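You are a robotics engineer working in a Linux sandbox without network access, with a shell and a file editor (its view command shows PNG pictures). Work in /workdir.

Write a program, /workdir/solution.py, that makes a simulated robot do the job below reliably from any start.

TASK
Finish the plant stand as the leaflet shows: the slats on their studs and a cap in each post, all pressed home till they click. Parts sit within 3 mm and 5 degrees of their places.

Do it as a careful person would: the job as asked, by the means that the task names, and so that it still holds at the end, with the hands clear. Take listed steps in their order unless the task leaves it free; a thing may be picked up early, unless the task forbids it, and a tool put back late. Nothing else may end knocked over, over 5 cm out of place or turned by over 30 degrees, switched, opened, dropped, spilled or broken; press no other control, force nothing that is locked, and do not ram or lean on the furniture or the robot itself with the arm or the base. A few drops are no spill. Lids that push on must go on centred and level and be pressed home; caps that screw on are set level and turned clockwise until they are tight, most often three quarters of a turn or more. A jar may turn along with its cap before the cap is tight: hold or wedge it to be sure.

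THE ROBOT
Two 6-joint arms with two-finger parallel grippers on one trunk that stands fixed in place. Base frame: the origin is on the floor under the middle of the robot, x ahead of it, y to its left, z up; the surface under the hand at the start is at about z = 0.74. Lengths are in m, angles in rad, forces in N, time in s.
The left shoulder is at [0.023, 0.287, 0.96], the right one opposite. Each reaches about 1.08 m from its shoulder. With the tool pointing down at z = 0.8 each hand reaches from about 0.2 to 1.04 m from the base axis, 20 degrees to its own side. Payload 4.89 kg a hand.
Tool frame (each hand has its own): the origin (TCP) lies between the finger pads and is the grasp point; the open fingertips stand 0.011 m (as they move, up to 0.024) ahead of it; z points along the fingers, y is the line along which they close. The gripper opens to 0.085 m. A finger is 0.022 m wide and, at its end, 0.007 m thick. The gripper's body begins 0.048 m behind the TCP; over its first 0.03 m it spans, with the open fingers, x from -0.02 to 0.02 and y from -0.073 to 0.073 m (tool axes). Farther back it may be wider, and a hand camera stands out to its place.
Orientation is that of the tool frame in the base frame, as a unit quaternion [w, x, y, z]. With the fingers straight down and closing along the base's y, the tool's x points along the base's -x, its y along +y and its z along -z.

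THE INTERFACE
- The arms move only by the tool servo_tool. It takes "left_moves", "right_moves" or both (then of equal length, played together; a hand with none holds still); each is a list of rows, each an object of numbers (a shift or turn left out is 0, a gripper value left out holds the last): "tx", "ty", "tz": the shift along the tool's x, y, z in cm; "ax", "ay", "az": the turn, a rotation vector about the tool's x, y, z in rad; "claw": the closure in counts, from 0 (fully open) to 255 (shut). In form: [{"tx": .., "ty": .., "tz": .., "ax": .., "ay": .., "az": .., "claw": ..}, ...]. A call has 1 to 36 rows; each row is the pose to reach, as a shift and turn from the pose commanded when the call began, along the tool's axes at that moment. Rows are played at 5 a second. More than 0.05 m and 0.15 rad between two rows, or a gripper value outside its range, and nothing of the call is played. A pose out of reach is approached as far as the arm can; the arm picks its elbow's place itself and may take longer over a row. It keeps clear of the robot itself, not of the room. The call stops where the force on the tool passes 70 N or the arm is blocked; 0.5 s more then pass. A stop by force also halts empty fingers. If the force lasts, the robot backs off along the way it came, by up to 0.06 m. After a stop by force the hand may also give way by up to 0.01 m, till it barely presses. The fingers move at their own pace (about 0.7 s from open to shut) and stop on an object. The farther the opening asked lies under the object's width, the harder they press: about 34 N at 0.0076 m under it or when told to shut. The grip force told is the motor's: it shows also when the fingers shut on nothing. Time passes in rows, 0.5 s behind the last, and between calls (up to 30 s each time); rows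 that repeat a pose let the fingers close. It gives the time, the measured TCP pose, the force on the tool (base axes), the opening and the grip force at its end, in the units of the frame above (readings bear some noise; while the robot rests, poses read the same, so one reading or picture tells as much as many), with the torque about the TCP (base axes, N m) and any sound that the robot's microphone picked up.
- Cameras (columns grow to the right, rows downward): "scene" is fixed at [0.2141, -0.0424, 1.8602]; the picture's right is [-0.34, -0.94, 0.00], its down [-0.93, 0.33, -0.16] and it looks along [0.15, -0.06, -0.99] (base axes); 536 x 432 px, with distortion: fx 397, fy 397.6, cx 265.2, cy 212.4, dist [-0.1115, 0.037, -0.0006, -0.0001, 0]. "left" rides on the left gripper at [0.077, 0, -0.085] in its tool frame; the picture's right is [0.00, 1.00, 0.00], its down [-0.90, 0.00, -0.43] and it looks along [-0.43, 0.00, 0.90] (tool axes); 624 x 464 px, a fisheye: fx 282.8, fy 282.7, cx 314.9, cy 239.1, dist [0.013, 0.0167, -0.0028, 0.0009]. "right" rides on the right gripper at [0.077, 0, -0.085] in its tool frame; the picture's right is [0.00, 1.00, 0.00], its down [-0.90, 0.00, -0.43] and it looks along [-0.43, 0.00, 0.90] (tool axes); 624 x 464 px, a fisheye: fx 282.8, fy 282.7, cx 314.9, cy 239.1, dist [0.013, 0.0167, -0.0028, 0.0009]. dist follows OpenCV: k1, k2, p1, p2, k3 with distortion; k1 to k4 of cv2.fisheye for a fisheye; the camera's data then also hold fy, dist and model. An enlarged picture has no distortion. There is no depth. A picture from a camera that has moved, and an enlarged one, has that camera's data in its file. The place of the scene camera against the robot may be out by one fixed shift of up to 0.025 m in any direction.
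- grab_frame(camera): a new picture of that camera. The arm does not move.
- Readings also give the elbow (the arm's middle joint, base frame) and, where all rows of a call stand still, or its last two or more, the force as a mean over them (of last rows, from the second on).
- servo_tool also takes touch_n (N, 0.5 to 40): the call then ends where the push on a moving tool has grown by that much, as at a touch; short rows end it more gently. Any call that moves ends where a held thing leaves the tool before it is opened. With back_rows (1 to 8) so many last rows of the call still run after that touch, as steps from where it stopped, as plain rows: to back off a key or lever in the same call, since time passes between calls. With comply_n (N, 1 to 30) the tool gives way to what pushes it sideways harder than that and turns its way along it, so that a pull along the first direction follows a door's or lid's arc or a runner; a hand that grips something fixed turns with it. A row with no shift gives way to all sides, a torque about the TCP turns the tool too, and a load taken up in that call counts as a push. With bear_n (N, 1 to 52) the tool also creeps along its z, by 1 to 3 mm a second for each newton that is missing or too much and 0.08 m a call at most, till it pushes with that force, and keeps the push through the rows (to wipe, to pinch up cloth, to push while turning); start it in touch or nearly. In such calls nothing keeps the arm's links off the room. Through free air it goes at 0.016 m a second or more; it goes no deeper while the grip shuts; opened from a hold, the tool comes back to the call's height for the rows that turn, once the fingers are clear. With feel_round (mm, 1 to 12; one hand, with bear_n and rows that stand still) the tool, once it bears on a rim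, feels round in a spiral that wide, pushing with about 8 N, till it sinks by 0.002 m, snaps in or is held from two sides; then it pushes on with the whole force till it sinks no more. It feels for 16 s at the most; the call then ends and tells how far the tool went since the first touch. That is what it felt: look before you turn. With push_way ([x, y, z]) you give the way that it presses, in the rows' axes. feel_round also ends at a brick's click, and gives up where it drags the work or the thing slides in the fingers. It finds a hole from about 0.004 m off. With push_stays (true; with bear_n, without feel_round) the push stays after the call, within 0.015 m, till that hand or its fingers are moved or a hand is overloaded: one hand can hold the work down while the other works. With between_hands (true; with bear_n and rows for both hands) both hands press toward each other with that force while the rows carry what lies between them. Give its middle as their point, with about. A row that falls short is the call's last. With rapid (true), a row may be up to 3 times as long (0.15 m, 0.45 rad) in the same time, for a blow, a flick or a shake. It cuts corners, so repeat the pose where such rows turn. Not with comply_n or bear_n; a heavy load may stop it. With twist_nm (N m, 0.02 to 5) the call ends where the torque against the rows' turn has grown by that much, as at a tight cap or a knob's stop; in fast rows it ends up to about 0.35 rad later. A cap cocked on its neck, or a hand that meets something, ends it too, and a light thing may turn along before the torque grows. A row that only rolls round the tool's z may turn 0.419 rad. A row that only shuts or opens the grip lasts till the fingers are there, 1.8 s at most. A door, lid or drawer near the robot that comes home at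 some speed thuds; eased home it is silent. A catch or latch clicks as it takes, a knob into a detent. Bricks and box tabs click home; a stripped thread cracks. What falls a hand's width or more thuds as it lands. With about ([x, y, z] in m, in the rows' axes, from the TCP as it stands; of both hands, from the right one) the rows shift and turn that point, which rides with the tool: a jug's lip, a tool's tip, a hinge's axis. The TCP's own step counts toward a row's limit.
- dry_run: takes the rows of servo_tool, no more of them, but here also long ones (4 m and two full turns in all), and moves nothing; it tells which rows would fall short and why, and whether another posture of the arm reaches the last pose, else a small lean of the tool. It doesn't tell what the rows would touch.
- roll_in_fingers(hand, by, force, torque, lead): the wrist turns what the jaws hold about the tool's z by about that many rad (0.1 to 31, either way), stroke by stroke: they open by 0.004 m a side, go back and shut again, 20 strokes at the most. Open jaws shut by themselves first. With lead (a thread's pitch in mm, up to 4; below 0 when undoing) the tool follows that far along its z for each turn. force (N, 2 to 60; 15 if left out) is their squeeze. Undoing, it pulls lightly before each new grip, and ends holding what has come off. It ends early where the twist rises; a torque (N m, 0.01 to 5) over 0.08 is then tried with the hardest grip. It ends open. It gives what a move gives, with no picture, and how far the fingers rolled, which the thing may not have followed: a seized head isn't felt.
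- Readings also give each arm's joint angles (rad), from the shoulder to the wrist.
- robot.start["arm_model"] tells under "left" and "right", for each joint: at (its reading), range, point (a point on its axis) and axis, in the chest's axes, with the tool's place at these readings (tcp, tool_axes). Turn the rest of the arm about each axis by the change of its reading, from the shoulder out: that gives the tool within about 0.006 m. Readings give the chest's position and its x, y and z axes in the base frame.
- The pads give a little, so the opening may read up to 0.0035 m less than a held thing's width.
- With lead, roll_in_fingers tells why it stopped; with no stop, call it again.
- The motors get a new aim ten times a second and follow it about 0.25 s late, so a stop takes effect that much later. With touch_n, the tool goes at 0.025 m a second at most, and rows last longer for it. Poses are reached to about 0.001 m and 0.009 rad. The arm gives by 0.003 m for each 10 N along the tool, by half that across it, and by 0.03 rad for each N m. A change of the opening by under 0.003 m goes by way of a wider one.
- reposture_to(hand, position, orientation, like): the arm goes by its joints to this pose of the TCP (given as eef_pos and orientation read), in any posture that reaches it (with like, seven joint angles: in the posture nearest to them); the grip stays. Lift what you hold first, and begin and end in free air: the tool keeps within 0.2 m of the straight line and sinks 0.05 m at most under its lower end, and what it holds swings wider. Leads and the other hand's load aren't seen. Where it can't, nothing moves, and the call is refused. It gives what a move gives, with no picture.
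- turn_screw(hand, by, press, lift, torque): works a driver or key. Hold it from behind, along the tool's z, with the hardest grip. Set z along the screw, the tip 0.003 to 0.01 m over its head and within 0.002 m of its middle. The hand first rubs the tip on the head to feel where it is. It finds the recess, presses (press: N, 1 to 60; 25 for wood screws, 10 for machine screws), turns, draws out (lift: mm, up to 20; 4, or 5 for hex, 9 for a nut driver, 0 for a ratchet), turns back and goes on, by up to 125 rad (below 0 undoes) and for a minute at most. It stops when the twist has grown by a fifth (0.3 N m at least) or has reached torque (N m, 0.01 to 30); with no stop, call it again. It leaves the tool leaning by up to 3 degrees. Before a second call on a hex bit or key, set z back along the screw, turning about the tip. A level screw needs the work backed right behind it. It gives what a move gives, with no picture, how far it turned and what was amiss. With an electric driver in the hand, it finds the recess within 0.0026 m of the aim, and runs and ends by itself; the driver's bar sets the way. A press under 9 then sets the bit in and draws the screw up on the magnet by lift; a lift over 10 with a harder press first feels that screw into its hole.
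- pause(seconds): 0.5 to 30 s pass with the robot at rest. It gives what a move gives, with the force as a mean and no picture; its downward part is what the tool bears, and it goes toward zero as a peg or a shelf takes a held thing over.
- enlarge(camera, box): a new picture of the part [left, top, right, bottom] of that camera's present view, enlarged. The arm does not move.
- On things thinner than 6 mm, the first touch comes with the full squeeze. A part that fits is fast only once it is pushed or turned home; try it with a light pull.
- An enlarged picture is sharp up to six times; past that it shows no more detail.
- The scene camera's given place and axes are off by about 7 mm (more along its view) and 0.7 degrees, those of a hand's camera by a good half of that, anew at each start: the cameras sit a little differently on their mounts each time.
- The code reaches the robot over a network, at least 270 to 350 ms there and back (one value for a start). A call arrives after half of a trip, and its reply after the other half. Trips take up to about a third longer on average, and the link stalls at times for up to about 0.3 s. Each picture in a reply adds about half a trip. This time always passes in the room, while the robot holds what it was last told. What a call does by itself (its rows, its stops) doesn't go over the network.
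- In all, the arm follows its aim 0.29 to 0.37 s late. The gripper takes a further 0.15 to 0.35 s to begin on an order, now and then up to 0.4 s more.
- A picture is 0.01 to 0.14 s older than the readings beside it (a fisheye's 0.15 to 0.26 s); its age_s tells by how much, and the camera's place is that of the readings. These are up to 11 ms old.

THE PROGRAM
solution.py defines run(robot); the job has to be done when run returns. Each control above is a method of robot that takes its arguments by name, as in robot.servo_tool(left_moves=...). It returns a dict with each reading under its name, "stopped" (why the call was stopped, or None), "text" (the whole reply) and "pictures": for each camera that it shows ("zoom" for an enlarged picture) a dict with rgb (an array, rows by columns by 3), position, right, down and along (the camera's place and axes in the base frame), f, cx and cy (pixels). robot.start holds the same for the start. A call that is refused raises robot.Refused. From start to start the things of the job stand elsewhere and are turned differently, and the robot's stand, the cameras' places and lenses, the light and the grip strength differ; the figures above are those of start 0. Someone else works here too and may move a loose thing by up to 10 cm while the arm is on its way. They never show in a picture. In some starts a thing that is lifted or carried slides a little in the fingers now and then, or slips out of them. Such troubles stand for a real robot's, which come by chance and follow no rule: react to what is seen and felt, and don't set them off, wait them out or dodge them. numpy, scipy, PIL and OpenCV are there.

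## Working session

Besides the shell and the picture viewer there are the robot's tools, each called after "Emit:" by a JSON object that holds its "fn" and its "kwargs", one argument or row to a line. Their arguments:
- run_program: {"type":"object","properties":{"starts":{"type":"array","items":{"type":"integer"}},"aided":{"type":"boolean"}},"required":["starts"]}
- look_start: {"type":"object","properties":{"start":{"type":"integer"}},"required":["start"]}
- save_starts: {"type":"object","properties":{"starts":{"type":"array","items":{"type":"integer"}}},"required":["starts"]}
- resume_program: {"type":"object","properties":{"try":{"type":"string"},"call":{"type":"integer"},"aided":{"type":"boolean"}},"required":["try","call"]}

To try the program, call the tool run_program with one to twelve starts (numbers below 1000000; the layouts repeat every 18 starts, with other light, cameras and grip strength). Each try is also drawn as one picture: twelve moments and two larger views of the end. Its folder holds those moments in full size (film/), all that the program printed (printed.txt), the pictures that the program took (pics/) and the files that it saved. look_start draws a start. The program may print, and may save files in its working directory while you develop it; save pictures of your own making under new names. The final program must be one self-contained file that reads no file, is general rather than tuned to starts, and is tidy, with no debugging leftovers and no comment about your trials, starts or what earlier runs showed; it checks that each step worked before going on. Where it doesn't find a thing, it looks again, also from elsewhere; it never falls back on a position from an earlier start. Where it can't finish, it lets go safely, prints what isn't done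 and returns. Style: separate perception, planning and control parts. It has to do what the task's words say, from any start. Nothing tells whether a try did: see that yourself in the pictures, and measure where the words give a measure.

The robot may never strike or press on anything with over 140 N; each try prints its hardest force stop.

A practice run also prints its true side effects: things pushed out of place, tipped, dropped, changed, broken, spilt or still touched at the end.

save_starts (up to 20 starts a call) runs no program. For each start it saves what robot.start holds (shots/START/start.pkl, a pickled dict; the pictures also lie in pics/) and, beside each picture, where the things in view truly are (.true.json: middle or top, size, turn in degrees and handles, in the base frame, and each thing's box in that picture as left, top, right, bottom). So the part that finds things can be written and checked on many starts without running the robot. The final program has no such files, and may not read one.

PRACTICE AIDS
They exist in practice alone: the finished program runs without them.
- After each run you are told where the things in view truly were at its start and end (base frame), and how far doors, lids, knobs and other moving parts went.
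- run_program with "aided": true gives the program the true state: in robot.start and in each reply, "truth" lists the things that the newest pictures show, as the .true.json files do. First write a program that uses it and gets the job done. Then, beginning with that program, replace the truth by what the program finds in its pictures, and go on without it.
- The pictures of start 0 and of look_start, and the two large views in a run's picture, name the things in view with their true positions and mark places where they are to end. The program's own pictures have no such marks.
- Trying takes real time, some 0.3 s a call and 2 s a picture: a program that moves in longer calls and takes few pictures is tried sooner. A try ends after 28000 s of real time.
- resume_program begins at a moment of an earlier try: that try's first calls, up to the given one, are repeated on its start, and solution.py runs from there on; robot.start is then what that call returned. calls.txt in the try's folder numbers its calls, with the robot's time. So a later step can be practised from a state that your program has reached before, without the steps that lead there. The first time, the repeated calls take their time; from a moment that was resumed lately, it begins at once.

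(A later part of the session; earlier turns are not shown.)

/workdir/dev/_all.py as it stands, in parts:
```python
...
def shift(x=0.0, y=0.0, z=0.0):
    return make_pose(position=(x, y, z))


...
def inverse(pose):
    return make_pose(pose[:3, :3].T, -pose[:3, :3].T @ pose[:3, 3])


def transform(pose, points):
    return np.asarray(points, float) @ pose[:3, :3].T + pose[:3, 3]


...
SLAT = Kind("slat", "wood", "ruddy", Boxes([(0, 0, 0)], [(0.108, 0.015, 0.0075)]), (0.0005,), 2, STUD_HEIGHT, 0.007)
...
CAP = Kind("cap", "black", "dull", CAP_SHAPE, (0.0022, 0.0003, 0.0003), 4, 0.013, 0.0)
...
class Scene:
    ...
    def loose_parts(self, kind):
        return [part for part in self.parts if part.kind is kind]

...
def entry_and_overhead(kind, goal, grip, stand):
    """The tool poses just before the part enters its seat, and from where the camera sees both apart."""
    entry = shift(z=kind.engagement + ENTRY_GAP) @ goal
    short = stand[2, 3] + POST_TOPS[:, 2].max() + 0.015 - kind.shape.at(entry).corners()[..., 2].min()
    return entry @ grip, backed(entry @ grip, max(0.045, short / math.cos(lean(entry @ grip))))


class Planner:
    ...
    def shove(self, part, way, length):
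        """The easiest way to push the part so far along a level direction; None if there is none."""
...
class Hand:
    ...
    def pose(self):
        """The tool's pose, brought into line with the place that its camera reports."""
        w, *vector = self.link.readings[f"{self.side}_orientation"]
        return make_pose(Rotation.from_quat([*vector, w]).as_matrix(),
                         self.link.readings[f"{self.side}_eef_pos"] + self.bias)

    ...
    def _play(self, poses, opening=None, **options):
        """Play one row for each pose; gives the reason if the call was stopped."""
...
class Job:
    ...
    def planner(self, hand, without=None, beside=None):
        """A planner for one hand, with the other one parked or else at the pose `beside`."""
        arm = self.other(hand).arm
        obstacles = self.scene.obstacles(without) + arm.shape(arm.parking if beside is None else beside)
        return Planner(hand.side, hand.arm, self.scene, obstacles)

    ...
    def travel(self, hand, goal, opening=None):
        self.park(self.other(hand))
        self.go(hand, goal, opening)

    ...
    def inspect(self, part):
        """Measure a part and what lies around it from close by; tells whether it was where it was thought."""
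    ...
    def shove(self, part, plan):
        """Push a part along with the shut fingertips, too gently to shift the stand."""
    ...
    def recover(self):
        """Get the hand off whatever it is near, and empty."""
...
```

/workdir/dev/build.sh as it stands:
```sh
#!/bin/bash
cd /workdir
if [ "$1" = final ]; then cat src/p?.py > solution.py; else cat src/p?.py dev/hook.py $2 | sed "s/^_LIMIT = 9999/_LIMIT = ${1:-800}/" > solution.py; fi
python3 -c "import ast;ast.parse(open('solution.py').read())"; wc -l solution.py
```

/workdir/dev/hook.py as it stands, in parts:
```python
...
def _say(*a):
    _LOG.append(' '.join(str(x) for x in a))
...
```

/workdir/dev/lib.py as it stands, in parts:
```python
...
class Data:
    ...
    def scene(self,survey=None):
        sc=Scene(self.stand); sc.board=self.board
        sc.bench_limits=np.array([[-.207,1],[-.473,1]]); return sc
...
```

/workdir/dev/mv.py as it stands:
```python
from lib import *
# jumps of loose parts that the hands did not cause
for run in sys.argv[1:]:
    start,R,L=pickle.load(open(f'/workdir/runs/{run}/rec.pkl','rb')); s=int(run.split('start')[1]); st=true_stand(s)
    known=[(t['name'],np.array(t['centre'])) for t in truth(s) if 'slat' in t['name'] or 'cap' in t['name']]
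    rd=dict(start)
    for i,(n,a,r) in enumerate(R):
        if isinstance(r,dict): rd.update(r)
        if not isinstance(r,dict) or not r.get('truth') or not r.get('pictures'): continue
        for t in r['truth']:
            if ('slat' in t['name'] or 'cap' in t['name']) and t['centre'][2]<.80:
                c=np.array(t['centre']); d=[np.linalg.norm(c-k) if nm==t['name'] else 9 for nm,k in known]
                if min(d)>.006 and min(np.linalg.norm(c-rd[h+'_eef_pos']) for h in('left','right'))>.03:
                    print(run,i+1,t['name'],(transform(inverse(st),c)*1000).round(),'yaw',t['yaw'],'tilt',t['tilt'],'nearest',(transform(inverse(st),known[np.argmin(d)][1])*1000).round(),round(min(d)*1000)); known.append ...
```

Emit:
{"fn": "run_program", "kwargs": {
  "starts": [54,66,67,68],
  "aided": true
}}

```text
start 54: the program ran to its end; ended at 995 s after 403 calls; force stops 0; side effects: none; picture: runs/016_start54/film.png
truly, at the start (base frame, m): wooden slat middle [0.49, 0.235, 0.757], turned -90.0 degrees; wooden slat middle [0.49, 0.3, 0.757], turned -90.0 degrees; wooden slat middle [0.49, 0.365, 0.757], turned -90.0 degrees; wooden slat middle [0.49, -0.255, 0.757], turned -90.0 degrees; wooden slat middle [0.49, -0.32, 0.757], turned -90.0 degrees; wooden slat middle [0.49, -0.385, 0.757], turned -90.0 degrees; square tube cap middle [0.301, -0.04, 0.761], turned 174.0 degrees; square tube cap middle [0.308, 0.213, 0.761], turned 25.0 degrees; square tube cap middle [0.534, 0.419, 0.751], turned -169.0 degrees; square tube cap middle [0.318, -0.324, 0.761], turned 8.0 degrees; square tube cap middle [0.404, -0.435, 0.751], turned 116.0 degrees; square tube cap middle [0.341, -0.437, 0.751], turned 93.0 degrees;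 stand leaflet middle [0.773, 0.093, 0.873], turned -79.0 degrees; stand frame middle [0.48, -0.01, 0.823], turned -90.0 degrees; stand parts board middle [0.455, -0.01, 0.745], turned -90.0 degrees
truly, at the end (base frame, m): wooden slat middle [0.48, 0.028, 0.823], turned -90.0 degrees; wooden slat middle [0.48, 0.075, 0.823], turned -90.0 degrees; wooden slat middle [0.48, 0.122, 0.823], turned -90.0 degrees; wooden slat middle [0.48, -0.048, 0.883], turned -90.0 degrees; wooden slat middle [0.48, -0.095, 0.883], turned -90.0 degrees; wooden slat middle [0.48, -0.142, 0.883], turned -90.0 degrees; square tube cap middle [0.385, 0.16, 0.835], turned 180.0 degrees; square tube cap middle [0.385, -0.18, 0.895], turned 0.0 degrees; square tube cap middle [0.575, 0.16, 0.835], turned 180.0 degrees; square tube cap middle [0.575, -0.01, 0.895], turned 0.0 degrees; square tube cap middle [0.385, -0.01, 0.895], turned 180.0 degrees; square tube cap middle [0.575, -0.18, 0.895], turned 90.0 degrees; red tape gun middle [0.464, 0.564, 0.769], turned 10.0 degrees
truly, parts that move: fittings carton right wall turns from 90 (shut) to 0 (open) degrees: 2 at the start, 2 to 2 on the way, 2 at the end; fittings carton back top flap turns from 90 (shut) to 0 (open) degrees: 0 at the start, 0 to 0 on the way, 0 at the end; fittings carton back wall turns from 90 (shut) to 0 (open) degrees: 178 at the start, 178 to 178 on the way, 178 at the end; fittings carton right top flap turns from 90 (shut) to 0 (open) degrees: -0 at the start, -0 to -0 on the way, -0 at the end; fittings carton back bottom flap turns from 90 (shut) to 0 (open) degrees: 0 at the start, 0 to 0 on the way, 0 at the end; fittings carton right bottom flap turns from 90 (shut) to 0 (open) degrees: -0 at the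 start, -0 to -0 on the way, -0 at the end
#403 All slats and caps have clicked home.
calls 403

start 66: the program ran to its end; ended at 1014 s after 416 calls; force stops 0; side effects: none; picture: runs/016_start66/film.png
truly, at the start (base frame, m): wooden slat middle [0.49, 0.285, 0.757], turned -90.0 degrees; wooden slat middle [0.485, 0.478, 0.747], turned 85.0 degrees; wooden slat middle [0.49, 0.415, 0.757], turned -90.0 degrees; wooden slat middle [0.49, -0.205, 0.757], turned -90.0 degrees; wooden slat middle [0.49, -0.27, 0.757], turned -90.0 degrees; wooden slat middle [0.439, -0.383, 0.754], turned -82.0 degrees; square tube cap middle [0.271, 0.039, 0.751], turned -91.0 degrees; square tube cap middle [0.319, 0.183, 0.761], turned -31.0 degrees; square tube cap middle [0.34, 0.478, 0.751], turned -176.0 degrees; square tube cap middle [0.323, -0.127, 0.761], turned 10.0 degrees; square tube cap middle [0.306, -0.053, 0.761], turned -141.0 degrees; square tube cap middle [0.275, -0.36, 0.751], turned -91.0 degrees; stand leaflet middle [0.779, -0.075, 0.873], turned -96.0 degrees; stand frame middle [0.48, 0.04, 0.823], turned -90.0 degrees; stand parts board middle [0.455, 0.04, 0.745], turned -90.0 degrees
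truly, at the end (base frame, m): wooden slat middle [0.48, 0.078, 0.823], turned -90.0 degrees; wooden slat middle [0.48, 0.172, 0.823], turned 90.0 degrees; wooden slat middle [0.48, 0.125, 0.823], turned -90.0 degrees; wooden slat middle [0.48, 0.002, 0.883], turned -90.0 degrees; wooden slat middle [0.48, -0.045, 0.883], turned -90.0 degrees; wooden slat middle [0.48, -0.092, 0.883], turned -90.0 degrees; square tube cap middle [0.575, -0.13, 0.895], turned -90.0 degrees; square tube cap middle [0.385, 0.21, 0.835], turned 0.0 degrees; square tube cap middle [0.575, 0.21, 0.835], turned -180.0 degrees; square tube cap middle [0.385, 0.04, 0.895], turned -1.0 degrees; square tube cap middle [0.575, 0.04, 0.895], turned -90.0 degrees; square tube cap middle [0.385, -0.13, 0.895], turned -91.0 degrees
truly, parts that move: fittings carton back top flap turns from 90 (shut) to 0 (open) degrees: 0 at the start, 0 to 0 on the way, 0 at the end; fittings carton right bottom flap turns from 90 (shut) to 0 (open) degrees: -0 at the start, -0 to -0 on the way, -0 at the end; fittings carton back wall turns from 90 (shut) to 0 (open) degrees: 178 at the start, 178 to 178 on the way, 178 at the end; fittings carton right wall turns from 90 (shut) to 0 (open) degrees: 2 at the start, 2 to 2 on the way, 2 at the end
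#416 All slats and caps have clicked home.
calls 416

start 67: the program ran to its end; ended at 1015 s after 423 calls; force stops 0; side effects: none; picture: runs/016_start67/film.png
truly, at the start (base frame, m): wooden slat middle [0.54, 0.235, 0.757], turned -90.0 degrees; wooden slat middle [0.54, 0.3, 0.757], turned -90.0 degrees; wooden slat middle [0.54, 0.365, 0.757], turned -90.0 degrees; wooden slat middle [0.54, -0.255, 0.757], turned -90.0 degrees; wooden slat middle [0.54, -0.32, 0.757], turned -90.0 degrees; wooden slat middle [0.495, -0.429, 0.756], turned 72.0 degrees; square tube cap middle [0.38, 0.274, 0.761], turned 176.0 degrees; square tube cap middle [0.353, 0.076, 0.761], turned 173.0 degrees; square tube cap middle [0.39, 0.169, 0.761], turned -166.0 degrees; square tube cap middle [0.312, -0.109, 0.752], turned -16.0 degrees; square tube cap middle [0.343, -0.284, 0.761], turned -137.0 degrees; square tube cap middle [0.344, -0.411, 0.761], turned 57.0 degrees; stand frame middle [0.53, -0.01, 0.823], turned -90.0 degrees; stand leaflet middle [0.816, -0.099, 0.873], turned -82.0 degrees; stand parts board middle [0.505, -0.01, 0.745], turned -90.0 degrees; red tape gun middle [0.514, 0.564, 0.769], turned 10.0 degrees
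truly, at the end (base frame, m): wooden slat middle [0.53, 0.028, 0.823], turned -90.0 degrees; wooden slat middle [0.53, 0.075, 0.823], turned -90.0 degrees; wooden slat middle [0.53, 0.122, 0.823], turned -90.0 degrees; wooden slat middle [0.53, -0.048, 0.883], turned -90.0 degrees; wooden slat middle [0.53, -0.095, 0.883], turned -90.0 degrees; wooden slat middle [0.53, -0.142, 0.883], turned 90.0 degrees; square tube cap middle [0.625, 0.16, 0.835], turned -180.0 degrees; square tube cap middle [0.625, -0.01, 0.895], turned -180.0 degrees; square tube cap middle [0.435, 0.16, 0.835], turned 180.0 degrees; square tube cap middle [0.435, -0.01, 0.895], turned -179.0 degrees; square tube cap middle [0.625, -0.18, 0.895], turned -90.0 degrees; square tube cap middle [0.435, -0.18, 0.895], turned 90.0 degrees; red tape gun middle [0.514, 0.564, 0.769], turned 10.0 degrees
truly, parts that move: fittings carton back top flap turns from 90 (shut) to 0 (open) degrees: 0 at the start, 0 to 0 on the way, 0 at the end; fittings carton back wall turns from 90 (shut) to 0 (open) degrees: 178 at the start, 178 to 178 on the way, 178 at the end; fittings carton right wall turns from 90 (shut) to 0 (open) degrees: 2 at the start, 2 to 2 on the way, 2 at the end
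#423 All slats and caps have clicked home.
calls 423

start 68: the program ran to its end; ended at 980 s after 408 calls; force stops 0; side effects: none; picture: runs/016_start68/film.png
truly, at the start (base frame, m): wooden slat middle [0.616, 0.348, 0.757], turned -91.0 degrees; wooden slat middle [0.54, 0.4, 0.757], turned -90.0 degrees; wooden slat middle [0.54, 0.465, 0.757], turned -90.0 degrees; wooden slat middle [0.54, -0.155, 0.757], turned -90.0 degrees; wooden slat middle [0.54, -0.22, 0.757], turned -90.0 degrees; wooden slat middle [0.54, -0.285, 0.757], turned -90.0 degrees; square tube cap middle [0.383, 0.137, 0.761], turned 27.0 degrees; square tube cap middle [0.387, 0.36, 0.761], turned -78.0 degrees; square tube cap middle [0.512, 0.52, 0.751], turned -19.0 degrees; square tube cap middle [0.394, -0.056, 0.761], turned -106.0 degrees; square tube cap middle [0.365, -0.003, 0.761], turned 85.0 degrees; square tube cap middle [0.402, -0.253, 0.761], turned -17.0 degrees; stand frame middle [0.53, 0.09, 0.823], turned -90.0 degrees; stand parts board middle [0.505, 0.09, 0.745], turned -90.0 degrees; stand leaflet middle [0.832, 0.015, 0.873], turned -83.0 degrees
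truly, at the end (base frame, m): wooden slat middle [0.53, 0.128, 0.823], turned -90.0 degrees; wooden slat middle [0.53, 0.175, 0.823], turned -90.0 degrees; wooden slat middle [0.53, 0.222, 0.823], turned -90.0 degrees; wooden slat middle [0.53, 0.052, 0.883], turned -90.0 degrees; wooden slat middle [0.53, 0.005, 0.883], turned -90.0 degrees; wooden slat middle [0.53, -0.042, 0.883], turned -90.0 degrees; square tube cap middle [0.435, 0.26, 0.835], turned 90.0 degrees; square tube cap middle [0.625, 0.26, 0.835], turned -90.0 degrees; square tube cap middle [0.435, -0.08, 0.895], turned -90.0 degrees; square tube cap middle [0.625, 0.09, 0.895], turned -90.0 degrees; square tube cap middle [0.435, 0.09, 0.895], turned 90.0 degrees; square tube cap middle [0.625, -0.08, 0.895], turned 0.0 degrees
truly, parts that move: fittings carton right wall turns from 90 (shut) to 0 (open) degrees: 2 at the start, 2 to 2 on the way, 2 at the end; fittings carton right bottom flap turns from 90 (shut) to 0 (open) degrees: -0 at the start, -0 to -0 on the way, -0 at the end; fittings carton back wall turns from 90 (shut) to 0 (open) degrees: 178 at the start, 178 to 178 on the way, 178 at the end; fittings carton back top flap turns from 90 (shut) to 0 (open) degrees: 0 at the start, 0 to 0 on the way, 0 at the end
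#227 cap 1: the cap was not gripped as planned or does not come free
#408 All slats and caps have clicked home.
calls 408
```

```bash
cd /workdir; grep -h "measure_held" runs/016_start54/log.txt | cut -c1-160; echo; grep -h "measure_held" runs/016_start6[678]/log.txt | grep -v "/0.00" | cut -c1-160; python3 dev/mv.py 016_start54 016_start66 016_start67 016_start68; grep -n -B22 -A25 '!!' runs/016_start68/log.txt | cut -c1-200 | head -80
```

```text
#66 measure_held ag0.89/1.00 n109 d[-0.1 -0.5  0.1 -0.3 -2.5 -2. ] err[-0.5 -0.1  0.3] yaw0/-90 tilt0/0 
#69 measure_held ag0.92/1.00 n107 d[-0.2 -0.2  0.  -0.3 -2.3 -2.2] err[-0.7  0.2  0.1] yaw0/-90 tilt0/0 
#93 measure_held ag0.72/1.00 n111 d[-0.3 -0.3 -0.2 -0.2 -5.  -6.1] err[-0.6  0.2 -0.6] yaw0/-90 tilt0/0 
#96 measure_held ag0.97/1.00 n113 d[-0.3 -0.2 -0.3  0.1 -3.1 -1.5] err[-0.3  0.2 -0.2] yaw0/-90 tilt0/0 
#116 measure_held ag0.79/1.00 n111 d[-0.1 -0.2  0.1 -0.2 -4.8  4. ] err[-0.5 -0.4 -0.7] yaw0/-90 tilt0/0 
#119 measure_held ag0.89/1.00 n111 d[-0.  -0.2 -0.2  0.1 -4.7  3.3] err[-0.6  0.3  0.1] yaw-0/-90 tilt0/0 
#142 measure_held ag0.80/1.00 n101 d[-0.  -0.3  0.1  0.1 -2.4  2.4] err[ 0.6 -0.2 -1.6] yaw-0/-90 tilt0/0 
#145 measure_held ag0.90/1.00 n99 d[ 0.2 -0.6 -0.2 -0.2 -2.9  2.8] err[ 0.5 -0.1 -0.6] yaw-0/-90 tilt0/0 
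#166 measure_held ag0.91/1.00 n101 d[-0.3 -0.4 -0.  -0.2 -2.  -3.2] err[ 0.6 -0.8 -1.3] yaw-0/-90 tilt0/0 
#169 measure_held ag0.98/1.00 n101 d[-0.4 -0.4  0.2 -0.3 -2.4 -3.1] err[ 0.1 -0.3 -1.6] yaw-0/-90 tilt0/0 
#191 measure_held ag0.84/1.00 n101 d[ 0.1 -0.1  0.2 -0.2 -4.8  7.1] err[ 0.6  0.  -1.6] yaw0/-90 tilt0/0 
#194 measure_held ag0.95/1.00 n102 d[ 0.3 -0.5 -0.  -0.  -2.   3.1] err[ 0.6 -0.7 -1.1] yaw-0/-90 tilt1/0 
#219 measure_held ag0.85/0.00 n52 d[ 0.2  0.1 -0.4  0.  -0.   0.3] err[-0.7 -0.3 -0.1] yaw-0/179 tilt0/1 
#246 measure_held ag0.82/0.00 n51 d[ 0.6 -0.1 -0.3  0.3  0.3 -1.5] err[ 0.5 -0.1 -0.8] yaw90/180 tilt0/1 
#276 measure_held ag0.73/0.00 n50 d[ 0.  -0.1 -0.2 -0.  -0.4  0.5] err[-0.2 -0.4 -0.4] yaw0/0 tilt0/0 
#309 measure_held ag0.85/0.00 n52 d[-0.1 -0.1 -0.1  0.1 -0.7 -0.2] err[ 1.2 -0.5 -1.2] yaw90/180 tilt0/1 
#340 measure_held ag0.87/0.00 n52 d[ 0.8 -0.1  0.4 -0.  -1.8  0. ] err[ 0.3 -0.3 -0.8] yaw-0/90 tilt0/0 
#388 measure_held ag0.85/0.00 n51 d[-0.6 -0.1  0.2 -0.2 -0.5  0.9] err[-0.1 -0.3 -0.9] yaw-0/0 tilt0/1 

#69 measure_held ag0.78/0.90 n148 d[-0.1 -0.2 -0.2 -0.5 -2.1  2.2] err[-0.5 -1.1 -0.5] yaw-0/-90 tilt0/0 
#72 measure_held ag0.97/0.96 n148 d[-0.3 -0.4  0.2 -0.1 -2.5  4.4] err[-0.  -1.2 -0.5] yaw-0/-90 tilt0/1 
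#95 measure_held ag0.90/0.85 n148 d[-0.1  0.1 -0.1 -0.1 -1.4 -0.8] err[-0.6 -0.4 -0.1] yaw175/85 tilt0/0 
#98 measure_held ag0.92/0.79 n148 d[-0.2 -0.   0.2 -0.4 -1.3  0. ] err[-0.4 -0.2 -0.1] yaw180/90 tilt0/0 
#121 measure_held ag0.78/0.85 n148 d[-0.  -0.3 -0.1  0.  -0.7  1.7] err[-0.4 -0.7 -0.3] yaw-0/-90 tilt0/0 
#124 measure_held ag0.83/0.88 n148 d[-0.3 -0.2  0.2 -0.   0.6  1.7] err[-0.8 -0.7 -0. ] yaw-0/-90 tilt0/0 
#146 measure_held ag0.90/1.00 n101 d[-0.2 -0.6 -0.1 -0.1 -3.7  5.4] err[ 0.3  0.  -1.8] yaw-0/-90 tilt0/0 
#149 measure_held ag0.92/1.00 n101 d[ 0.2 -0.1 -0.4  0.2 -1.6  1.6] err[ 0.2  1.1 -1.2] yaw0/-90 tilt1/1 
#170 measure_held ag0.95/1.00 n105 d[-0.   0.   0.2  0.1 -0.1  5.2] err[-0.3  0.5 -0.5] yaw7/-82 tilt15/14 
#174 measure_held ag0.95/1.00 n104 d[ 0.  -0.1  0.4  0.1 -2.3  1.2] err[ 0.5  0.  -0.4] yaw-0/-90 tilt0/1 
#197 measure_held ag0.91/1.00 n99 d[ 0.1 -0.1  0.4 -0.1 -3.3  0.6] err[ 0.7  0.3 -1.7] yaw-0/-90 tilt0/0 
#200 measure_held ag0.96/1.00 n97 d[ 0.5 -0.5  0.3  0.   0.5  3.2] err[-0.1  0.4 -1.1] yaw-0/-90 tilt0/0 
#70 measure_held ag0.89/1.00 n97 d[-0.2 -0.7 -0.1 -0.3 -2.4  4.3] err[-0.2 -0.8 -0.5] yaw-0/-90 tilt0/0 
#73 measure_held ag0.99/1.00 n99 d[ 0.2 -0.5 -0.  -0.3 -2.2 -1.4] err[-0.2 -0.7 -0.6] yaw0/-90 tilt0/0 
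#97 measure_held ag0.69/1.00 n97 d[ 0.2 -0.2  0.1 -0.2 -2.5  3.3] err[-0.2 -0.8 -0.6] yaw-0/-90 tilt0/0 
#100 measure_held ag0.93/1.00 n95 d[ 0.  -0.4 -0.1  0.1 -1.2  2.7] err[ 0.  -0.4  0.1] yaw-0/-90 tilt0/0 
#123 measure_held ag0.81/1.00 n93 d[-0.  -0.2  0.2 -0.2 -2.3 -2.4] err[-0.3 -1.  -0.6] yaw-0/-90 tilt0/0 
#126 measure_held ag0.87/1.00 n93 d[ 0.1 -0.7  0.1 -0.2 -0.3  3.2] err[-0.7 -1.3 -0.2] yaw-0/-90 tilt0/0 
#154 measure_held ag0.84/1.00 n92 d[-0.2 -0.1  0.3 -0.  -2.2 -1. ] err[-0.6  0.5 -1.4] yaw0/-90 tilt0/0 
#157 measure_held ag0.88/1.00 n93 d[-0.2 -0.4 -0.2  0.  -0.5  0. ] err[-0.7  0.7 -0.2] yaw0/-90 tilt0/0 
#179 measure_held ag1.00/1.00 n92 d[-0.1 -0.3  0.2 -0.  -4.7 -2. ] err[-1.   0.9 -0.9] yaw163/72 tilt11/11 
#183 measure_held ag0.95/1.00 n93 d[-0.4 -0.5  0.3  0.  -2.7  0.7] err[-0.6  0.7 -1.1] yaw180/90 tilt0/0 
#207 measure_held ag0.87/1.00 n94 d[-0.  -0.2  0.3  0.1 -3.7 -2.9] err[-0.4  0.1 -1.6] yaw-0/-90 tilt0/0 
#210 measure_held ag0.96/1.00 n94 d[ 0.1 -0.7  0.2 -0.1 -1.8  0.3] err[-0.6  0.4 -1.2] yaw0/-90 tilt0/0 
#65 measure_held ag0.96/1.00 n94 d[ 0.   0.1  0.1 -0.1 -1.9 -2. ] err[-0.5  0.1 -0.3] yaw-2/-92 tilt0/0 
#68 measure_held ag0.94/1.00 n93 d[-0.1 -0.5  0.3 -0.2 -2.5 -1.4] err[-0.4 -0.4 -0. ] yaw0/-90 tilt0/0 
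#90 measure_held ag0.88/1.00 n88 d[-0.3 -0.3  0.4  0.1 -4.7  1.3] err[-0.3 -0.2 -0.9] yaw-0/-90 tilt0/0 
#93 measure_held ag0.93/1.00 n88 d[-0.4 -0.2  0.1  0.  -1.   0.5] err[-0.1  0.   0.3] yaw-0/-90 tilt0/0 
#117 measure_held ag0.86/1.00 n88 d[-0.1 -0.3  0.1 -0.1 -1.1 -3.2] err[-0.4  0.1 -0.5] yaw-0/-90 tilt0/0 
#120 measure_held ag0.89/1.00 n85 d[ 0.  -0.5  0.3 -0.2 -1.5 -0.4] err[-0.9 -0.3 -0.6] yaw-0/-90 tilt0/1 
#146 measure_held ag0.85/1.00 n92 d[ 0.1 -0.1  0.3 -0.1 -2.7  3.5] err[ 0.5 -0.3 -0.4] yaw-0/-90 tilt0/0 
#149 measure_held ag0.87/1.00 n92 d[-0.  -0.1 -0.1 -0.  -1.   0.8] err[ 0.5  0.3 -0.4] yaw0/-90 tilt0/0 
#172 measure_held ag0.89/1.00 n93 d[-0.2 -0.6  0.2 -0.2 -0.7  4.2] err[ 0.6 -0.4 -1.3] yaw-0/-90 tilt0/0 
#175 measure_held ag0.87/1.00 n92 d[ 0.2 -0.1  0.3  0.1 -0.9 -0.2] err[-0.   0.4 -1.2] yaw0/-90 tilt0/0 
#197 measure_held ag0.86/1.00 n92 d[-0.2 -0.1  0.3 -0.1 -2.3  3.2] err[ 0.5  0.  -1.4] yaw-0/-90 tilt0/0 
#200 measure_held ag0.98/1.00 n92 d[-0.1 -0.3  0.3  0.1 -0.6  4.1] err[ 0.7 -0.4 -1.1] yaw-1/-91 tilt0/1 
016_start67 342 square tube cap [-164.   -3.   11.] yaw 180.0 tilt 0 nearest [-177.   86.   11.] 90
016_start68 230 square tube cap [ 13. 495.   1.] yaw -19.0 tilt 0 nearest [-18. 430.   1.] 72
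139-#192 plan_transfer === high slat 3 right seat lean0/0 open52 cost0.23 
140-#195 feel   F5 left0.6 off[-0.1  0.3  0.6] f[-0.9  0.2  0.8] 
141-#196 set_opening   0.0 -> 30.3 f[ 0.9  0.5 -0.3] 
142-#197 measure_held ag0.86/1.00 n92 d[-0.2 -0.1  0.3 -0.1 -2.3  3.2] err[ 0.5  0.  -1.4] yaw-0/-90 tilt0/0 
143-#198 feel   F8 left-1.0 off[0.2 0.2 1. ] f[-0.1  0.1  0. ] 
144-#200 measure_held ag0.98/1.00 n92 d[-0.1 -0.3  0.3  0.1 -0.6  4.1] err[ 0.7 -0.4 -1.1] yaw-1/-91 tilt0/1 
145-#200 relocate True moved[0.  0.  0.8] err[0.6 0.4 0.2] yaw0/-90 tilt0/0
146-#205 settle   off[ 0.4  0.  -0.   0.1 -2.9  7.2] bias[ 0.8  0.2 -0.9] 
147-#206 feel   F5 left-0.1 off[ 0.8 -0.3 -0.1] f[-0.5 -0.2 -0.2] 
148-#207 set_opening   34.7 -> 35.5 f[0.2 0.7 0.1] 
149-#211 feel   F5 left-0.4 off[-0.8  1.6 -0.4] f[ 1.2 -0.2 -0.5] 
150-      #212 507.0 ['heard: snap']
151-#212 feel   F20 left17.1 off[ 0.  -0.3 17.1] f[-0.3  0.   2.1] 
152-#219 measure_part    cap [511.9 520.7 757.4] ag0.70/0.00 n188 [512.1 520. ] z757.2 tilt0 err[ 0.1 -0.  -0.3] yaw72/-19 tilt0/0 
153-#221 measure_part    cap [511.9 520.7 757.4] ag0.76/0.00 n290 [511.6 520. ] z757.4 tilt0 err[-0.4  0.  -0.1] yaw71/-19 tilt0/0 
154-#221 measure_part    cap [511.9 520.7 757.4] ag0.76/0.00 n290 [511.6 520. ] z757.4 tilt0 err[-0.4  0.  -0.1] yaw71/-19 tilt0/0 
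155-#221 measure_part    cap [629.5 635.4 767.2] ag0.00/0.00 n0 [629.5 635.4] z767.2 tilt0  
156-#221 measure_part    cap [375.7 361.2 757.2] ag0.99/0.00 n110 [386.4 359.3] z767.1 tilt0 err[-0.6 -0.7 -0.4] yaw10/-78 tilt0/0 
157-#221 update_parts 0 slats 7 caps 
158-#221 plan_transfer === cap 1 left seat lean0/0 open47 cost0.19 
159-#225 feel   F5 left0.3 off[-1.2 -0.7  0.4] f[ 0.  -0.2  0.2] 
160-#227 set_opening   47.0 -> 46.7 f[-0.4  0.6 -0.7] 
161:!! cap 1: the cap was not gripped as planned or does not come free
162-#232 measure_part    cap [386.4 359.3 767.1] ag0.83/0.00 n192 [387.  360.2] z767.5 tilt0 err[0.  0.2 0. ] yaw12/-78 tilt0/0 
163-#232 measure_part    cap [386.4 359.3 767.1] ag0.83/0.00 n192 [387.  360.2] z767.5 tilt0 err[0.  0.2 0. ] yaw12/-78 tilt0/0 
164-#232 measure_part    cap [512.1 520.  757.4] ag0.00/0.00 n0 [512.1 520. ] z757.4 tilt0  
165-#232 update_parts 0 slats 7 caps 
166-#232 plan_transfer === cap 1 left seat lean0/0 open47 cost0.65 
167-#235 feel   F5 left-0.3 off[ 0.1  0.3 -0.3] f[0.4 0.2 0. ] 
168-#236 set_opening   0.0 -> 24.7 f[-0.2  0.2 -0.3] 
169-#237 feel   F8 left-0.1 off[-0.6 -0.4  0.1] f[-0.3  0.   0.4] 
170-#239 measure_held ag1.00/0.00 n80 d[ 0.1 -0.1  0.   0.   1.2 -0.7] err[-0.2 -0.3  0.2] yaw0/-90 tilt0/0 
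171-#239 relocate True moved[-0.1 -0.2  0.4] err[0.5 0.2 0.2] yaw0/-90 tilt0/0
172-#244 settle   off[ 0.1 -0.7 -0.2 -2.  -6.3  0.9] bias[-0.2  0.3 -0.1] 
173-#245 feel   F5 left1.9 off[-0.1  0.2  1.9] f[1.  0.2 0.5] 
174-      #246 589.2 ['heard: snap']
175-#246 feel   F16 left6.8 off[-0.1 -0.4  6.8] f[-4.8 -1.7 13.4] 
176-#247 set_opening   29.1 -> 29.2 f[ 0.2 -0.1  0.1] 
177-#252 feel   F5 left0.7 off[0.8 0.6 0.7] f[0.5 0.  0.6] 
178-#253 feel   F20 left17.9 off[ 0.8  0.1 17.9] f[-1.3 -0.9  2.5] 
179-#259 measure_part    cap [383.  137.2 767. ] ag0.91/0.00 n189 [383.  137.7] z767.0 tilt0 err[-0.   0.7 -0.5] yaw28/27 tilt0/0 
180-#259 measure_part    cap [383.  137.2 767. ] ag0.91/0.00 n189 [383.  137.7] z767.0 tilt0 err[-0.   0.7 -0.5] yaw28/27 tilt0/0 
181-#259 measure_part    cap [365.4  -2.6 767. ] ag0.00/0.00 n0 [365.4  -2.6] z767.0 tilt0  
182-#259 measure_part    cap [394.5 -55.7 767.3] ag0.00/0.00 n0 [394.5 -55.7] z767.3 tilt0  
183-#259 update_parts 0 slats 5 caps 
184-#259 plan_transfer === cap 2 left seat lean6/6 open47 cost1.09 
185-#264 feel   F5 left0.6 off[ 0.7 -0.8  0.7] f[0.  0.1 0.1] 
186-#265 set_opening   0.0 -> 25.3 f[0.1 0.1 0.1] 
--
253-#378 measure_part    cap [543.5 585.5 767.2] ag0.72/0.00 n375 [542.5 585.2] z757.3 tilt0 err[-0.5  0.2 -0.2] yaw72/-19 tilt0/0 
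254-#378 admit cap [542.5 585.2 757.3] ag0.72 True err[-0.5  0.2 -0.2] yaw72/-19 tilt0/0 
255-#378 update_parts 0 slats 2 caps 
256-#382 measure_part    cap [542.5 585.2 757.3] ag0.87/0.00 n188 [542.7 585.2] z757.2 tilt0 err[-0.3  0.2 -0.3] yaw72/-19 tilt0/0 
257-#382 measure_part    cap [542.5 585.2 757.3] ag0.87/0.00 n188 [542.7 585.2] z757.2 tilt0 err[-0.3  0.2 -0.3] yaw72/-19 tilt0/0 
258-#382 measure_part    cap [512.1 520.  757.4] ag0.16/0.00 n197 [508.5 519.5] z756.1 tilt8 err[-33.8 -66.   -1.3] yaw91/-19 tilt8/0 
259-#382 measure_part    cap [608.5 645.2 767.2] ag0.29/0.00 n153 [621.5 651. ] z744.2 tilt180 err[78.5 66.  -0.3] yaw-140/-19 tilt180/0 
260-#382 measure_part    cap [506.5 631.2 767.2] ag0.21/0.00 n230 [508.8 639.3] z763.0 tilt77 err[-33.7  48.   10.5] yaw94/-19 tilt77/0 
261-#382 update_parts 0 slats 1 caps 
262-#382 plan_transfer === cap 6 left seat lean0/0 open47 cost0.44 
263-#386 feel   F5 left0.3 off[0.3 0.2 0.3] f[-0.3  0.3 -0.5] 
264-#387 set_opening   0.0 -> 24.8 f[-0.8 -0.1 -0.1] 
265-#388 feel   F8 left0.4 off[-0.5 -0.7 -0.4] f[0.4 0.1 0. ] 
266-#391 measure_held ag1.00/0.00 n63 d[ 0.4 -0.2 -0.3  0.   0.3  0. ] err[-0.7  0.3  0.5] yaw-0/-90 tilt0/0 
267-#391 relocate True moved[-0.8 -0.4 -1.7] err[-0.3 -0.2  0.2] yaw-0/-90 tilt0/0
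268-#396 settle   off[-0.3  0.1  0.5  4.3  5.  -6. ] bias[-0.   0.1 -0.3] 
269-#397 feel   F5 left1.7 off[-0.1  0.4  1.7] f[-0.8  1.2  3.6] 
270-      #398 957.6 ['heard: snap']
271-#398 feel   F16 left6.6 off[ 0.1 -0.2  6.6] f[-0.7  0.1  1.5] 
272-#399 set_opening   29.2 -> 29.3 f[0.1 0.4 0.8] 
273-#404 feel   F5 left-0.9 off[-1.2 -0.1 -0.8] f[-0.4  0.5  0.4] 
274-#405 feel   F20 left17.8 off[ 0.5 -0.3 17.8] f[ 0.1 -1.4  0.7] 
275:!! All slats and caps have clicked home.
```

```bash
cd /workdir; cat > dev/x_stress.py <<'EOF'


# ----- dev only: provoke the rare cases
_gb, _aim = Job.get_bearings, Job.aim
_S = {}
def _push(self, part, way, length):
    self.inspect(part)
    plans = list(filter(None, (self.planner(h, without=part).shove(part, way, length(part)) for h in self.hands.values())))
    _say('@@ TEST push', part.kind.name, part.pose[:3, 3] * 1000, way, length(part), len(plans))
    if plans:
        try:
            self.shove(part, min(plans, key=lambda p: p.cost))
        except Setback as e:
            _say('@@ setback', e); self.recover()
    return bool(plans)
def _get_bearings(self):
    _gb(self)
    sc = self.scene; rng = _S['rng'] = np.random.default_rng(int(self.link.robot.start['pictures']['scene']['rgb'].sum()))
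    _S['drop'] = {'low slat %d' % rng.integers(1, 4), 'high slat %d' % rng.integers(1, 4), *('cap %d' % k for k in rng.choice(6, 2, replace=False) + 1)}
    loc = lambda p: transform(inverse(sc.stand), p.pose[:3, 3])
    if not _PUSH: return
    slat = min(sc.loose_parts(SLAT), key=lambda p: abs(loc(p)[1]))
    _push(self, slat, -np.sign(loc(slat)[1]) * sc.stand[:3, 1], lambda p: abs(loc(p)[1]) - 0.1825 - 0.015 - 0.001)
    for cap in sorted((p for p in sc.loose_parts(CAP) if abs(loc(p)[1]) < 0.19), key=lambda p: -loc(p)[0]):
        if _push(self, cap, sc.stand[:3, 0], lambda p: -0.108 - loc(p)[0]): break
Job.get_bearings = _get_bearings
def _aim2(self, hand, seat, goal):
    if seat.name in _S['drop']:
        _S['drop'].discard(seat.name); rng = _S['rng']
        over = entry_and_overhead(seat.kind, goal, hand.load.grip, self.scene.stand)[1]
        off = np.array([*rng.uniform(-.03, .03, 2), rng.uniform(0, .02)])
        self.travel(hand, shift(*off) @ over)
        _say('@@ TEST drop', seat.name, off * 1000)
        hand._play([hand.pose] * 2, 0.06)
    return _aim(self, hand, seat, goal)
Job.aim = _aim2
_PUSH = True
EOF
dev/build.sh 1300 dev/x_stress.py
```

```text
2248 solution.py
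```

Emit:
{"fn": "run_program", "kwargs": {
  "starts": [1,6,11],
  "aided": true
}}

```text
start 1: the program ran to its end; ended at 2040 s after 790 calls; force stops 0; side effects: none; picture: runs/017_start1/film.png
truly, at the start (base frame, m): wooden slat middle [0.852, 0.214, 0.757], turned 94.0 degrees; wooden slat middle [0.84, 0.3, 0.757], turned -90.0 degrees; wooden slat middle [0.73, 0.365, 0.757], turned -94.0 degrees; wooden slat middle [0.84, -0.255, 0.757], turned -90.0 degrees; wooden slat middle [0.84, -0.32, 0.757], turned -90.0 degrees; wooden slat middle [0.864, -0.448, 0.747], turned -87.0 degrees; square tube cap middle [0.644, -0.011, 0.761], turned 131.0 degrees; square tube cap middle [0.804, 0.44, 0.751], turned -47.0 degrees; square tube cap middle [0.627, 0.432, 0.751], turned 163.0 degrees; square tube cap middle [0.682, -0.089, 0.761], turned -24.0 degrees; square tube cap middle [0.613, -0.309, 0.751], turned 14.0 degrees; square tube cap middle [0.705, -0.436, 0.751], turned 31.0 degrees
truly, at the end (base frame, m): wooden slat middle [0.83, -0.095, 0.883], turned 90.0 degrees; wooden slat middle [0.83, 0.028, 0.823], turned 90.0 degrees; wooden slat middle [0.83, 0.122, 0.823], turned -90.0 degrees; wooden slat middle [0.83, 0.075, 0.823], turned -90.0 degrees; wooden slat middle [0.83, -0.048, 0.883], turned -90.0 degrees; wooden slat middle [0.83, -0.142, 0.883], turned -90.0 degrees; square tube cap middle [0.925, -0.01, 0.895], turned -180.0 degrees; square tube cap middle [0.735, 0.16, 0.835], turned -90.0 degrees; square tube cap middle [0.735, -0.18, 0.895], turned 90.0 degrees; square tube cap middle [0.925, 0.16, 0.835], turned 90.0 degrees; square tube cap middle [0.735, -0.01, 0.895], turned 0.0 degrees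; square tube cap middle [0.925, -0.18, 0.895], turned 90.0 degrees
truly, parts that move: fittings carton right bottom flap turns from 90 (shut) to 0 (open) degrees: -0 at the start, -0 to -0 on the way, -0 at the end; fittings carton right wall turns from 90 (shut) to 0 (open) degrees: 2 at the start, 2 to 2 on the way, 2 at the end; fittings carton right top flap turns from 90 (shut) to 0 (open) degrees: -0 at the start, -0 to -0 on the way, -0 at the end; fittings carton back bottom flap turns from 90 (shut) to 0 (open) degrees: 0 at the start, 0 to 0 on the way, 0 at the end; fittings carton back wall turns from 90 (shut) to 0 (open) degrees: 178 at the start, 178 to 178 on the way, 178 at the end; fittings carton back top flap turns from 90 (shut) to 0 (open) degrees: 0 at the start, 0 to 0 on the way, 0 at the end
#109 low slat 1: the slat has left the fingers
#275 high slat 2: the slat was not gripped as planned or does not come free
#285 high slat 2: the slat was not gripped as planned or does not come free
#384 high slat 3: the slat has left the fingers
#497 cap 1: the cap has left the fingers
#642 cap 4: the cap has left the fingers
#790 All slats and caps have clicked home.
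calls 790

start 6: the program ran to its end; ended at 2175 s after 741 calls; force stops 0; side effects: none; picture: runs/017_start6/film.png
truly, at the start (base frame, m): wooden slat middle [0.902, 0.067, 0.757], turned -135.0 degrees; wooden slat middle [0.948, 0.113, 0.757], turned -135.0 degrees; wooden slat middle [0.971, 0.285, 0.747], turned 45.0 degrees; wooden slat middle [0.555, -0.279, 0.757], turned -135.0 degrees; wooden slat middle [0.509, -0.325, 0.757], turned -135.0 degrees; wooden slat middle [0.37, -0.349, 0.754], turned 54.0 degrees; square tube cap middle [0.813, 0.31, 0.752], turned -84.0 degrees; square tube cap middle [0.984, 0.2, 0.761], turned 31.0 degrees; square tube cap middle [0.679, 0.082, 0.761], turned -109.0 degrees; square tube cap middle [0.438, -0.127, 0.761], turned 31.0 degrees; square tube cap middle [0.431, -0.195, 0.761], turned -162.0 degrees; square tube cap middle [0.595, -0.032, 0.761], turned -50.0 degrees; stand frame middle [0.721, -0.099, 0.823], turned -135.0 degrees; stand leaflet middle [0.856, -0.383, 0.873], turned -141.0 degrees
truly, at the end (base frame, m): wooden slat middle [0.867, 0.035, 0.757], turned -135.0 degrees; wooden slat middle [0.748, -0.072, 0.823], turned -135.0 degrees; wooden slat middle [0.675, -0.144, 0.89], turned 45.0 degrees; wooden slat middle [0.815, -0.006, 0.823], turned -135.0 degrees; wooden slat middle [0.781, -0.039, 0.823], turned -135.0 degrees; wooden slat middle [0.694, -0.126, 0.883], turned 45.0 degrees; square tube cap middle [0.774, 0.088, 0.835], turned 135.0 degrees; square tube cap middle [0.988, -0.167, 0.751], turned -57.0 degrees; square tube cap middle [0.909, -0.046, 0.835], turned -45.0 degrees; square tube cap middle [0.788, -0.166, 0.895], turned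 45.0 degrees; square tube cap middle [0.654, -0.032, 0.895], turned -135.0 degrees; square tube cap middle [1.19, 0.014, 0.751], turned -102.0 degrees
truly, parts that move: fittings carton right bottom flap turns from 90 (shut) to 0 (open) degrees: -0 at the start, -0 to -0 on the way, -0 at the end; fittings carton right wall turns from 90 (shut) to 0 (open) degrees: 2 at the start, 2 to 2 on the way, 2 at the end; fittings carton back top flap turns from 90 (shut) to 0 (open) degrees: 0 at the start, 0 to 0 on the way, 0 at the end; fittings carton back bottom flap turns from 90 (shut) to 0 (open) degrees: 0 at the start, 0 to 0 on the way, 0 at the end; fittings carton right top flap turns from 90 (shut) to 0 (open) degrees: -0 at the start, -0 to -0 on the way, -0 at the end; fittings carton back wall turns from 90 (shut) to 0 (open) degrees: 178 at the start, 178 to 178 on the way, 178 at the end
he fingers met something on their way to the slat
#269 high slat 2: there is no way to take that slat
#278 high slat 2: the fingers met something on their way to the slat
#284 high slat 2: there is no way to take that slat
#293 high slat 2: the fingers met something on their way to the slat
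#299 high slat 2: there is no way to take that slat
#307 high slat 2: the fingers met something on their way to the slat
#313 high slat 2: there is no way to take that slat
#321 high slat 2: the fingers met something on their way to the slat
#330 high slat 3: the fingers met something on their way to the slat
#336 high slat 3: there is no way to take that slat
#350 high slat 3: the slat has left the fingers
#378 high slat 3: there is no way to take that slat
#382 high slat 3: there is no way to take that slat
#386 high slat 3: there is no way to take that slat
#390 high slat 3: there is no way to take that slat
#394 high slat 3: there is no way to take that slat
#398 high slat 3: there is no way to take that slat
#402 high slat 3: there is no way to take that slat
#406 high slat 3: there is no way to take that slat
#417 cap 1: the cap has left the fingers
#434 cap 1: there is no way to take that cap
#439 cap 1: there is no way to take that cap
#553 cap 3: the cap has left the fingers
#603 cap 3: there is no place to look from
#615 cap 3: there is no place to look from
#677 cap 5: there is no place to look from
#684 cap 5: there is no way to take that cap
#684 cap 5: there is no place to look from
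#689 cap 5: there is no way to take that cap
#689 cap 5: there is no place to look from
#694 cap 5: there is no way to take that cap
#694 cap 5: there is no place to look from
#699 cap 5: there is no way to take that cap
#699 cap 5: there is no place to look from
#704 cap 5: there is no way to take that cap
#704 cap 5: there is no place to look from
#709 cap 5: there is no way to take that cap
#714 cap 6: there is no way to take that cap
#714 cap 6: there is no place to look from
#719 cap 6: there is no way to take that cap
#719 cap 6: there is no place to look from
#724 cap 6: there is no way to take that cap
#724 cap 6: there is no place to look from
#729 cap 6: there is no way to take that cap
#729 cap 6: there is no place to look from
#734 cap 6: there is no way to take that cap
#734 cap 6: there is no place to look from
#739 cap 6: there is no way to take that cap
#739 cap 6: there is no place to look from
#741 Not mounted: high slat 2, high slat 3, cap 5, cap 6
calls 741

start 11: the program ran to its end; ended at 3318 s after 1217 calls; force stops 0; side effects: none; picture: runs/017_start11/film.png
truly, at the start (base frame, m): wooden slat middle [0.902, 0.067, 0.757], turned -135.0 degrees; wooden slat middle [0.948, 0.113, 0.757], turned -135.0 degrees; wooden slat middle [0.994, 0.159, 0.757], turned -135.0 degrees; wooden slat middle [0.555, -0.279, 0.757], turned -135.0 degrees; wooden slat middle [0.509, -0.325, 0.757], turned -135.0 degrees; wooden slat middle [0.478, -0.449, 0.754], turned -135.0 degrees; square tube cap middle [0.939, 0.314, 0.751], turned 106.0 degrees; square tube cap middle [1.032, 0.203, 0.751], turned -162.0 degrees; square tube cap middle [0.701, 0.108, 0.761], turned -88.0 degrees; square tube cap middle [0.275,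 -0.234, 0.752], turned -37.0 degrees; square tube cap middle [0.523, -0.083, 0.761], turned -173.0 degrees; square tube cap middle [0.384, -0.127, 0.752], turned 54.0 degrees; stand frame middle [0.721, -0.099, 0.823], turned -135.0 degrees; stand parts board middle [0.704, -0.081, 0.745], turned -135.0 degrees; stand leaflet middle [0.944, -0.259, 0.873], turned -133.0 degrees
truly, at the end (base frame, m): wooden slat middle [0.87, 0.036, 0.757], turned -135.0 degrees; wooden slat middle [0.751, -0.074, 0.823], turned -134.0 degrees; wooden slat middle [0.816, -0.006, 0.823], turned -134.0 degrees; wooden slat middle [0.634, -0.198, 0.883], turned -134.0 degrees; wooden slat middle [0.784, -0.04, 0.823], turned -133.0 degrees; wooden slat middle [0.699, -0.13, 0.883], turned -133.0 degrees; square tube cap middle [0.773, 0.087, 0.835], turned 136.0 degrees; square tube cap middle [0.911, -0.044, 0.835], turned 137.0 degrees; square tube cap middle [0.794, -0.167, 0.895], turned -133.0 degrees; square tube cap middle [0.677, -0.291, 0.895], turned 136.0 degrees; square tube cap middle [0.861, -0.179, 0.751], turned 96.0 degrees; square tube cap middle [0.656, -0.037, 0.895], turned -133.0 degrees
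truly, parts that move: fittings carton right bottom flap turns from 90 (shut) to 0 (open) degrees: -0 at the start, -0 to -0 on the way, -0 at the end; fittings carton right wall turns from 90 (shut) to 0 (open) degrees: 2 at the start, 2 to 2 on the way, 2 at the end; fittings carton right top flap turns from 90 (shut) to 0 (open) degrees: -0 at the start, -0 to -0 on the way, -0 at the end; fittings carton back bottom flap turns from 90 (shut) to 0 (open) degrees: 0 at the start, 0 to 0 on the way, 0 at the end; fittings carton back wall turns from 90 (shut) to 0 (open) degrees: 178 at the start, 178 to 178 on the way, 178 at the end
#88 low slat 1: there is no way to take that slat
#104 low slat 1: the slat has left the fingers
#202 high slat 1: the fingers met something on their way to the slat
#266 high slat 3: there is no way to take that slat
#270 high slat 3: there is no way to take that slat
#274 high slat 3: there is no way to take that slat
#278 high slat 3: there is no way to take that slat
#282 high slat 3: there is no way to take that slat
#286 high slat 3: there is no way to take that slat
#290 high slat 3: there is no way to take that slat
#294 high slat 3: there is no way to take that slat
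#298 high slat 3: there is no way to take that slat
#302 high slat 3: there is no way to take that slat
#306 high slat 3: there is no way to take that slat
#310 high slat 3: there is no way to take that slat
#382 cap 3: the cap has left the fingers
#1217 Not mounted: high slat 3, cap 6
calls 1217
```

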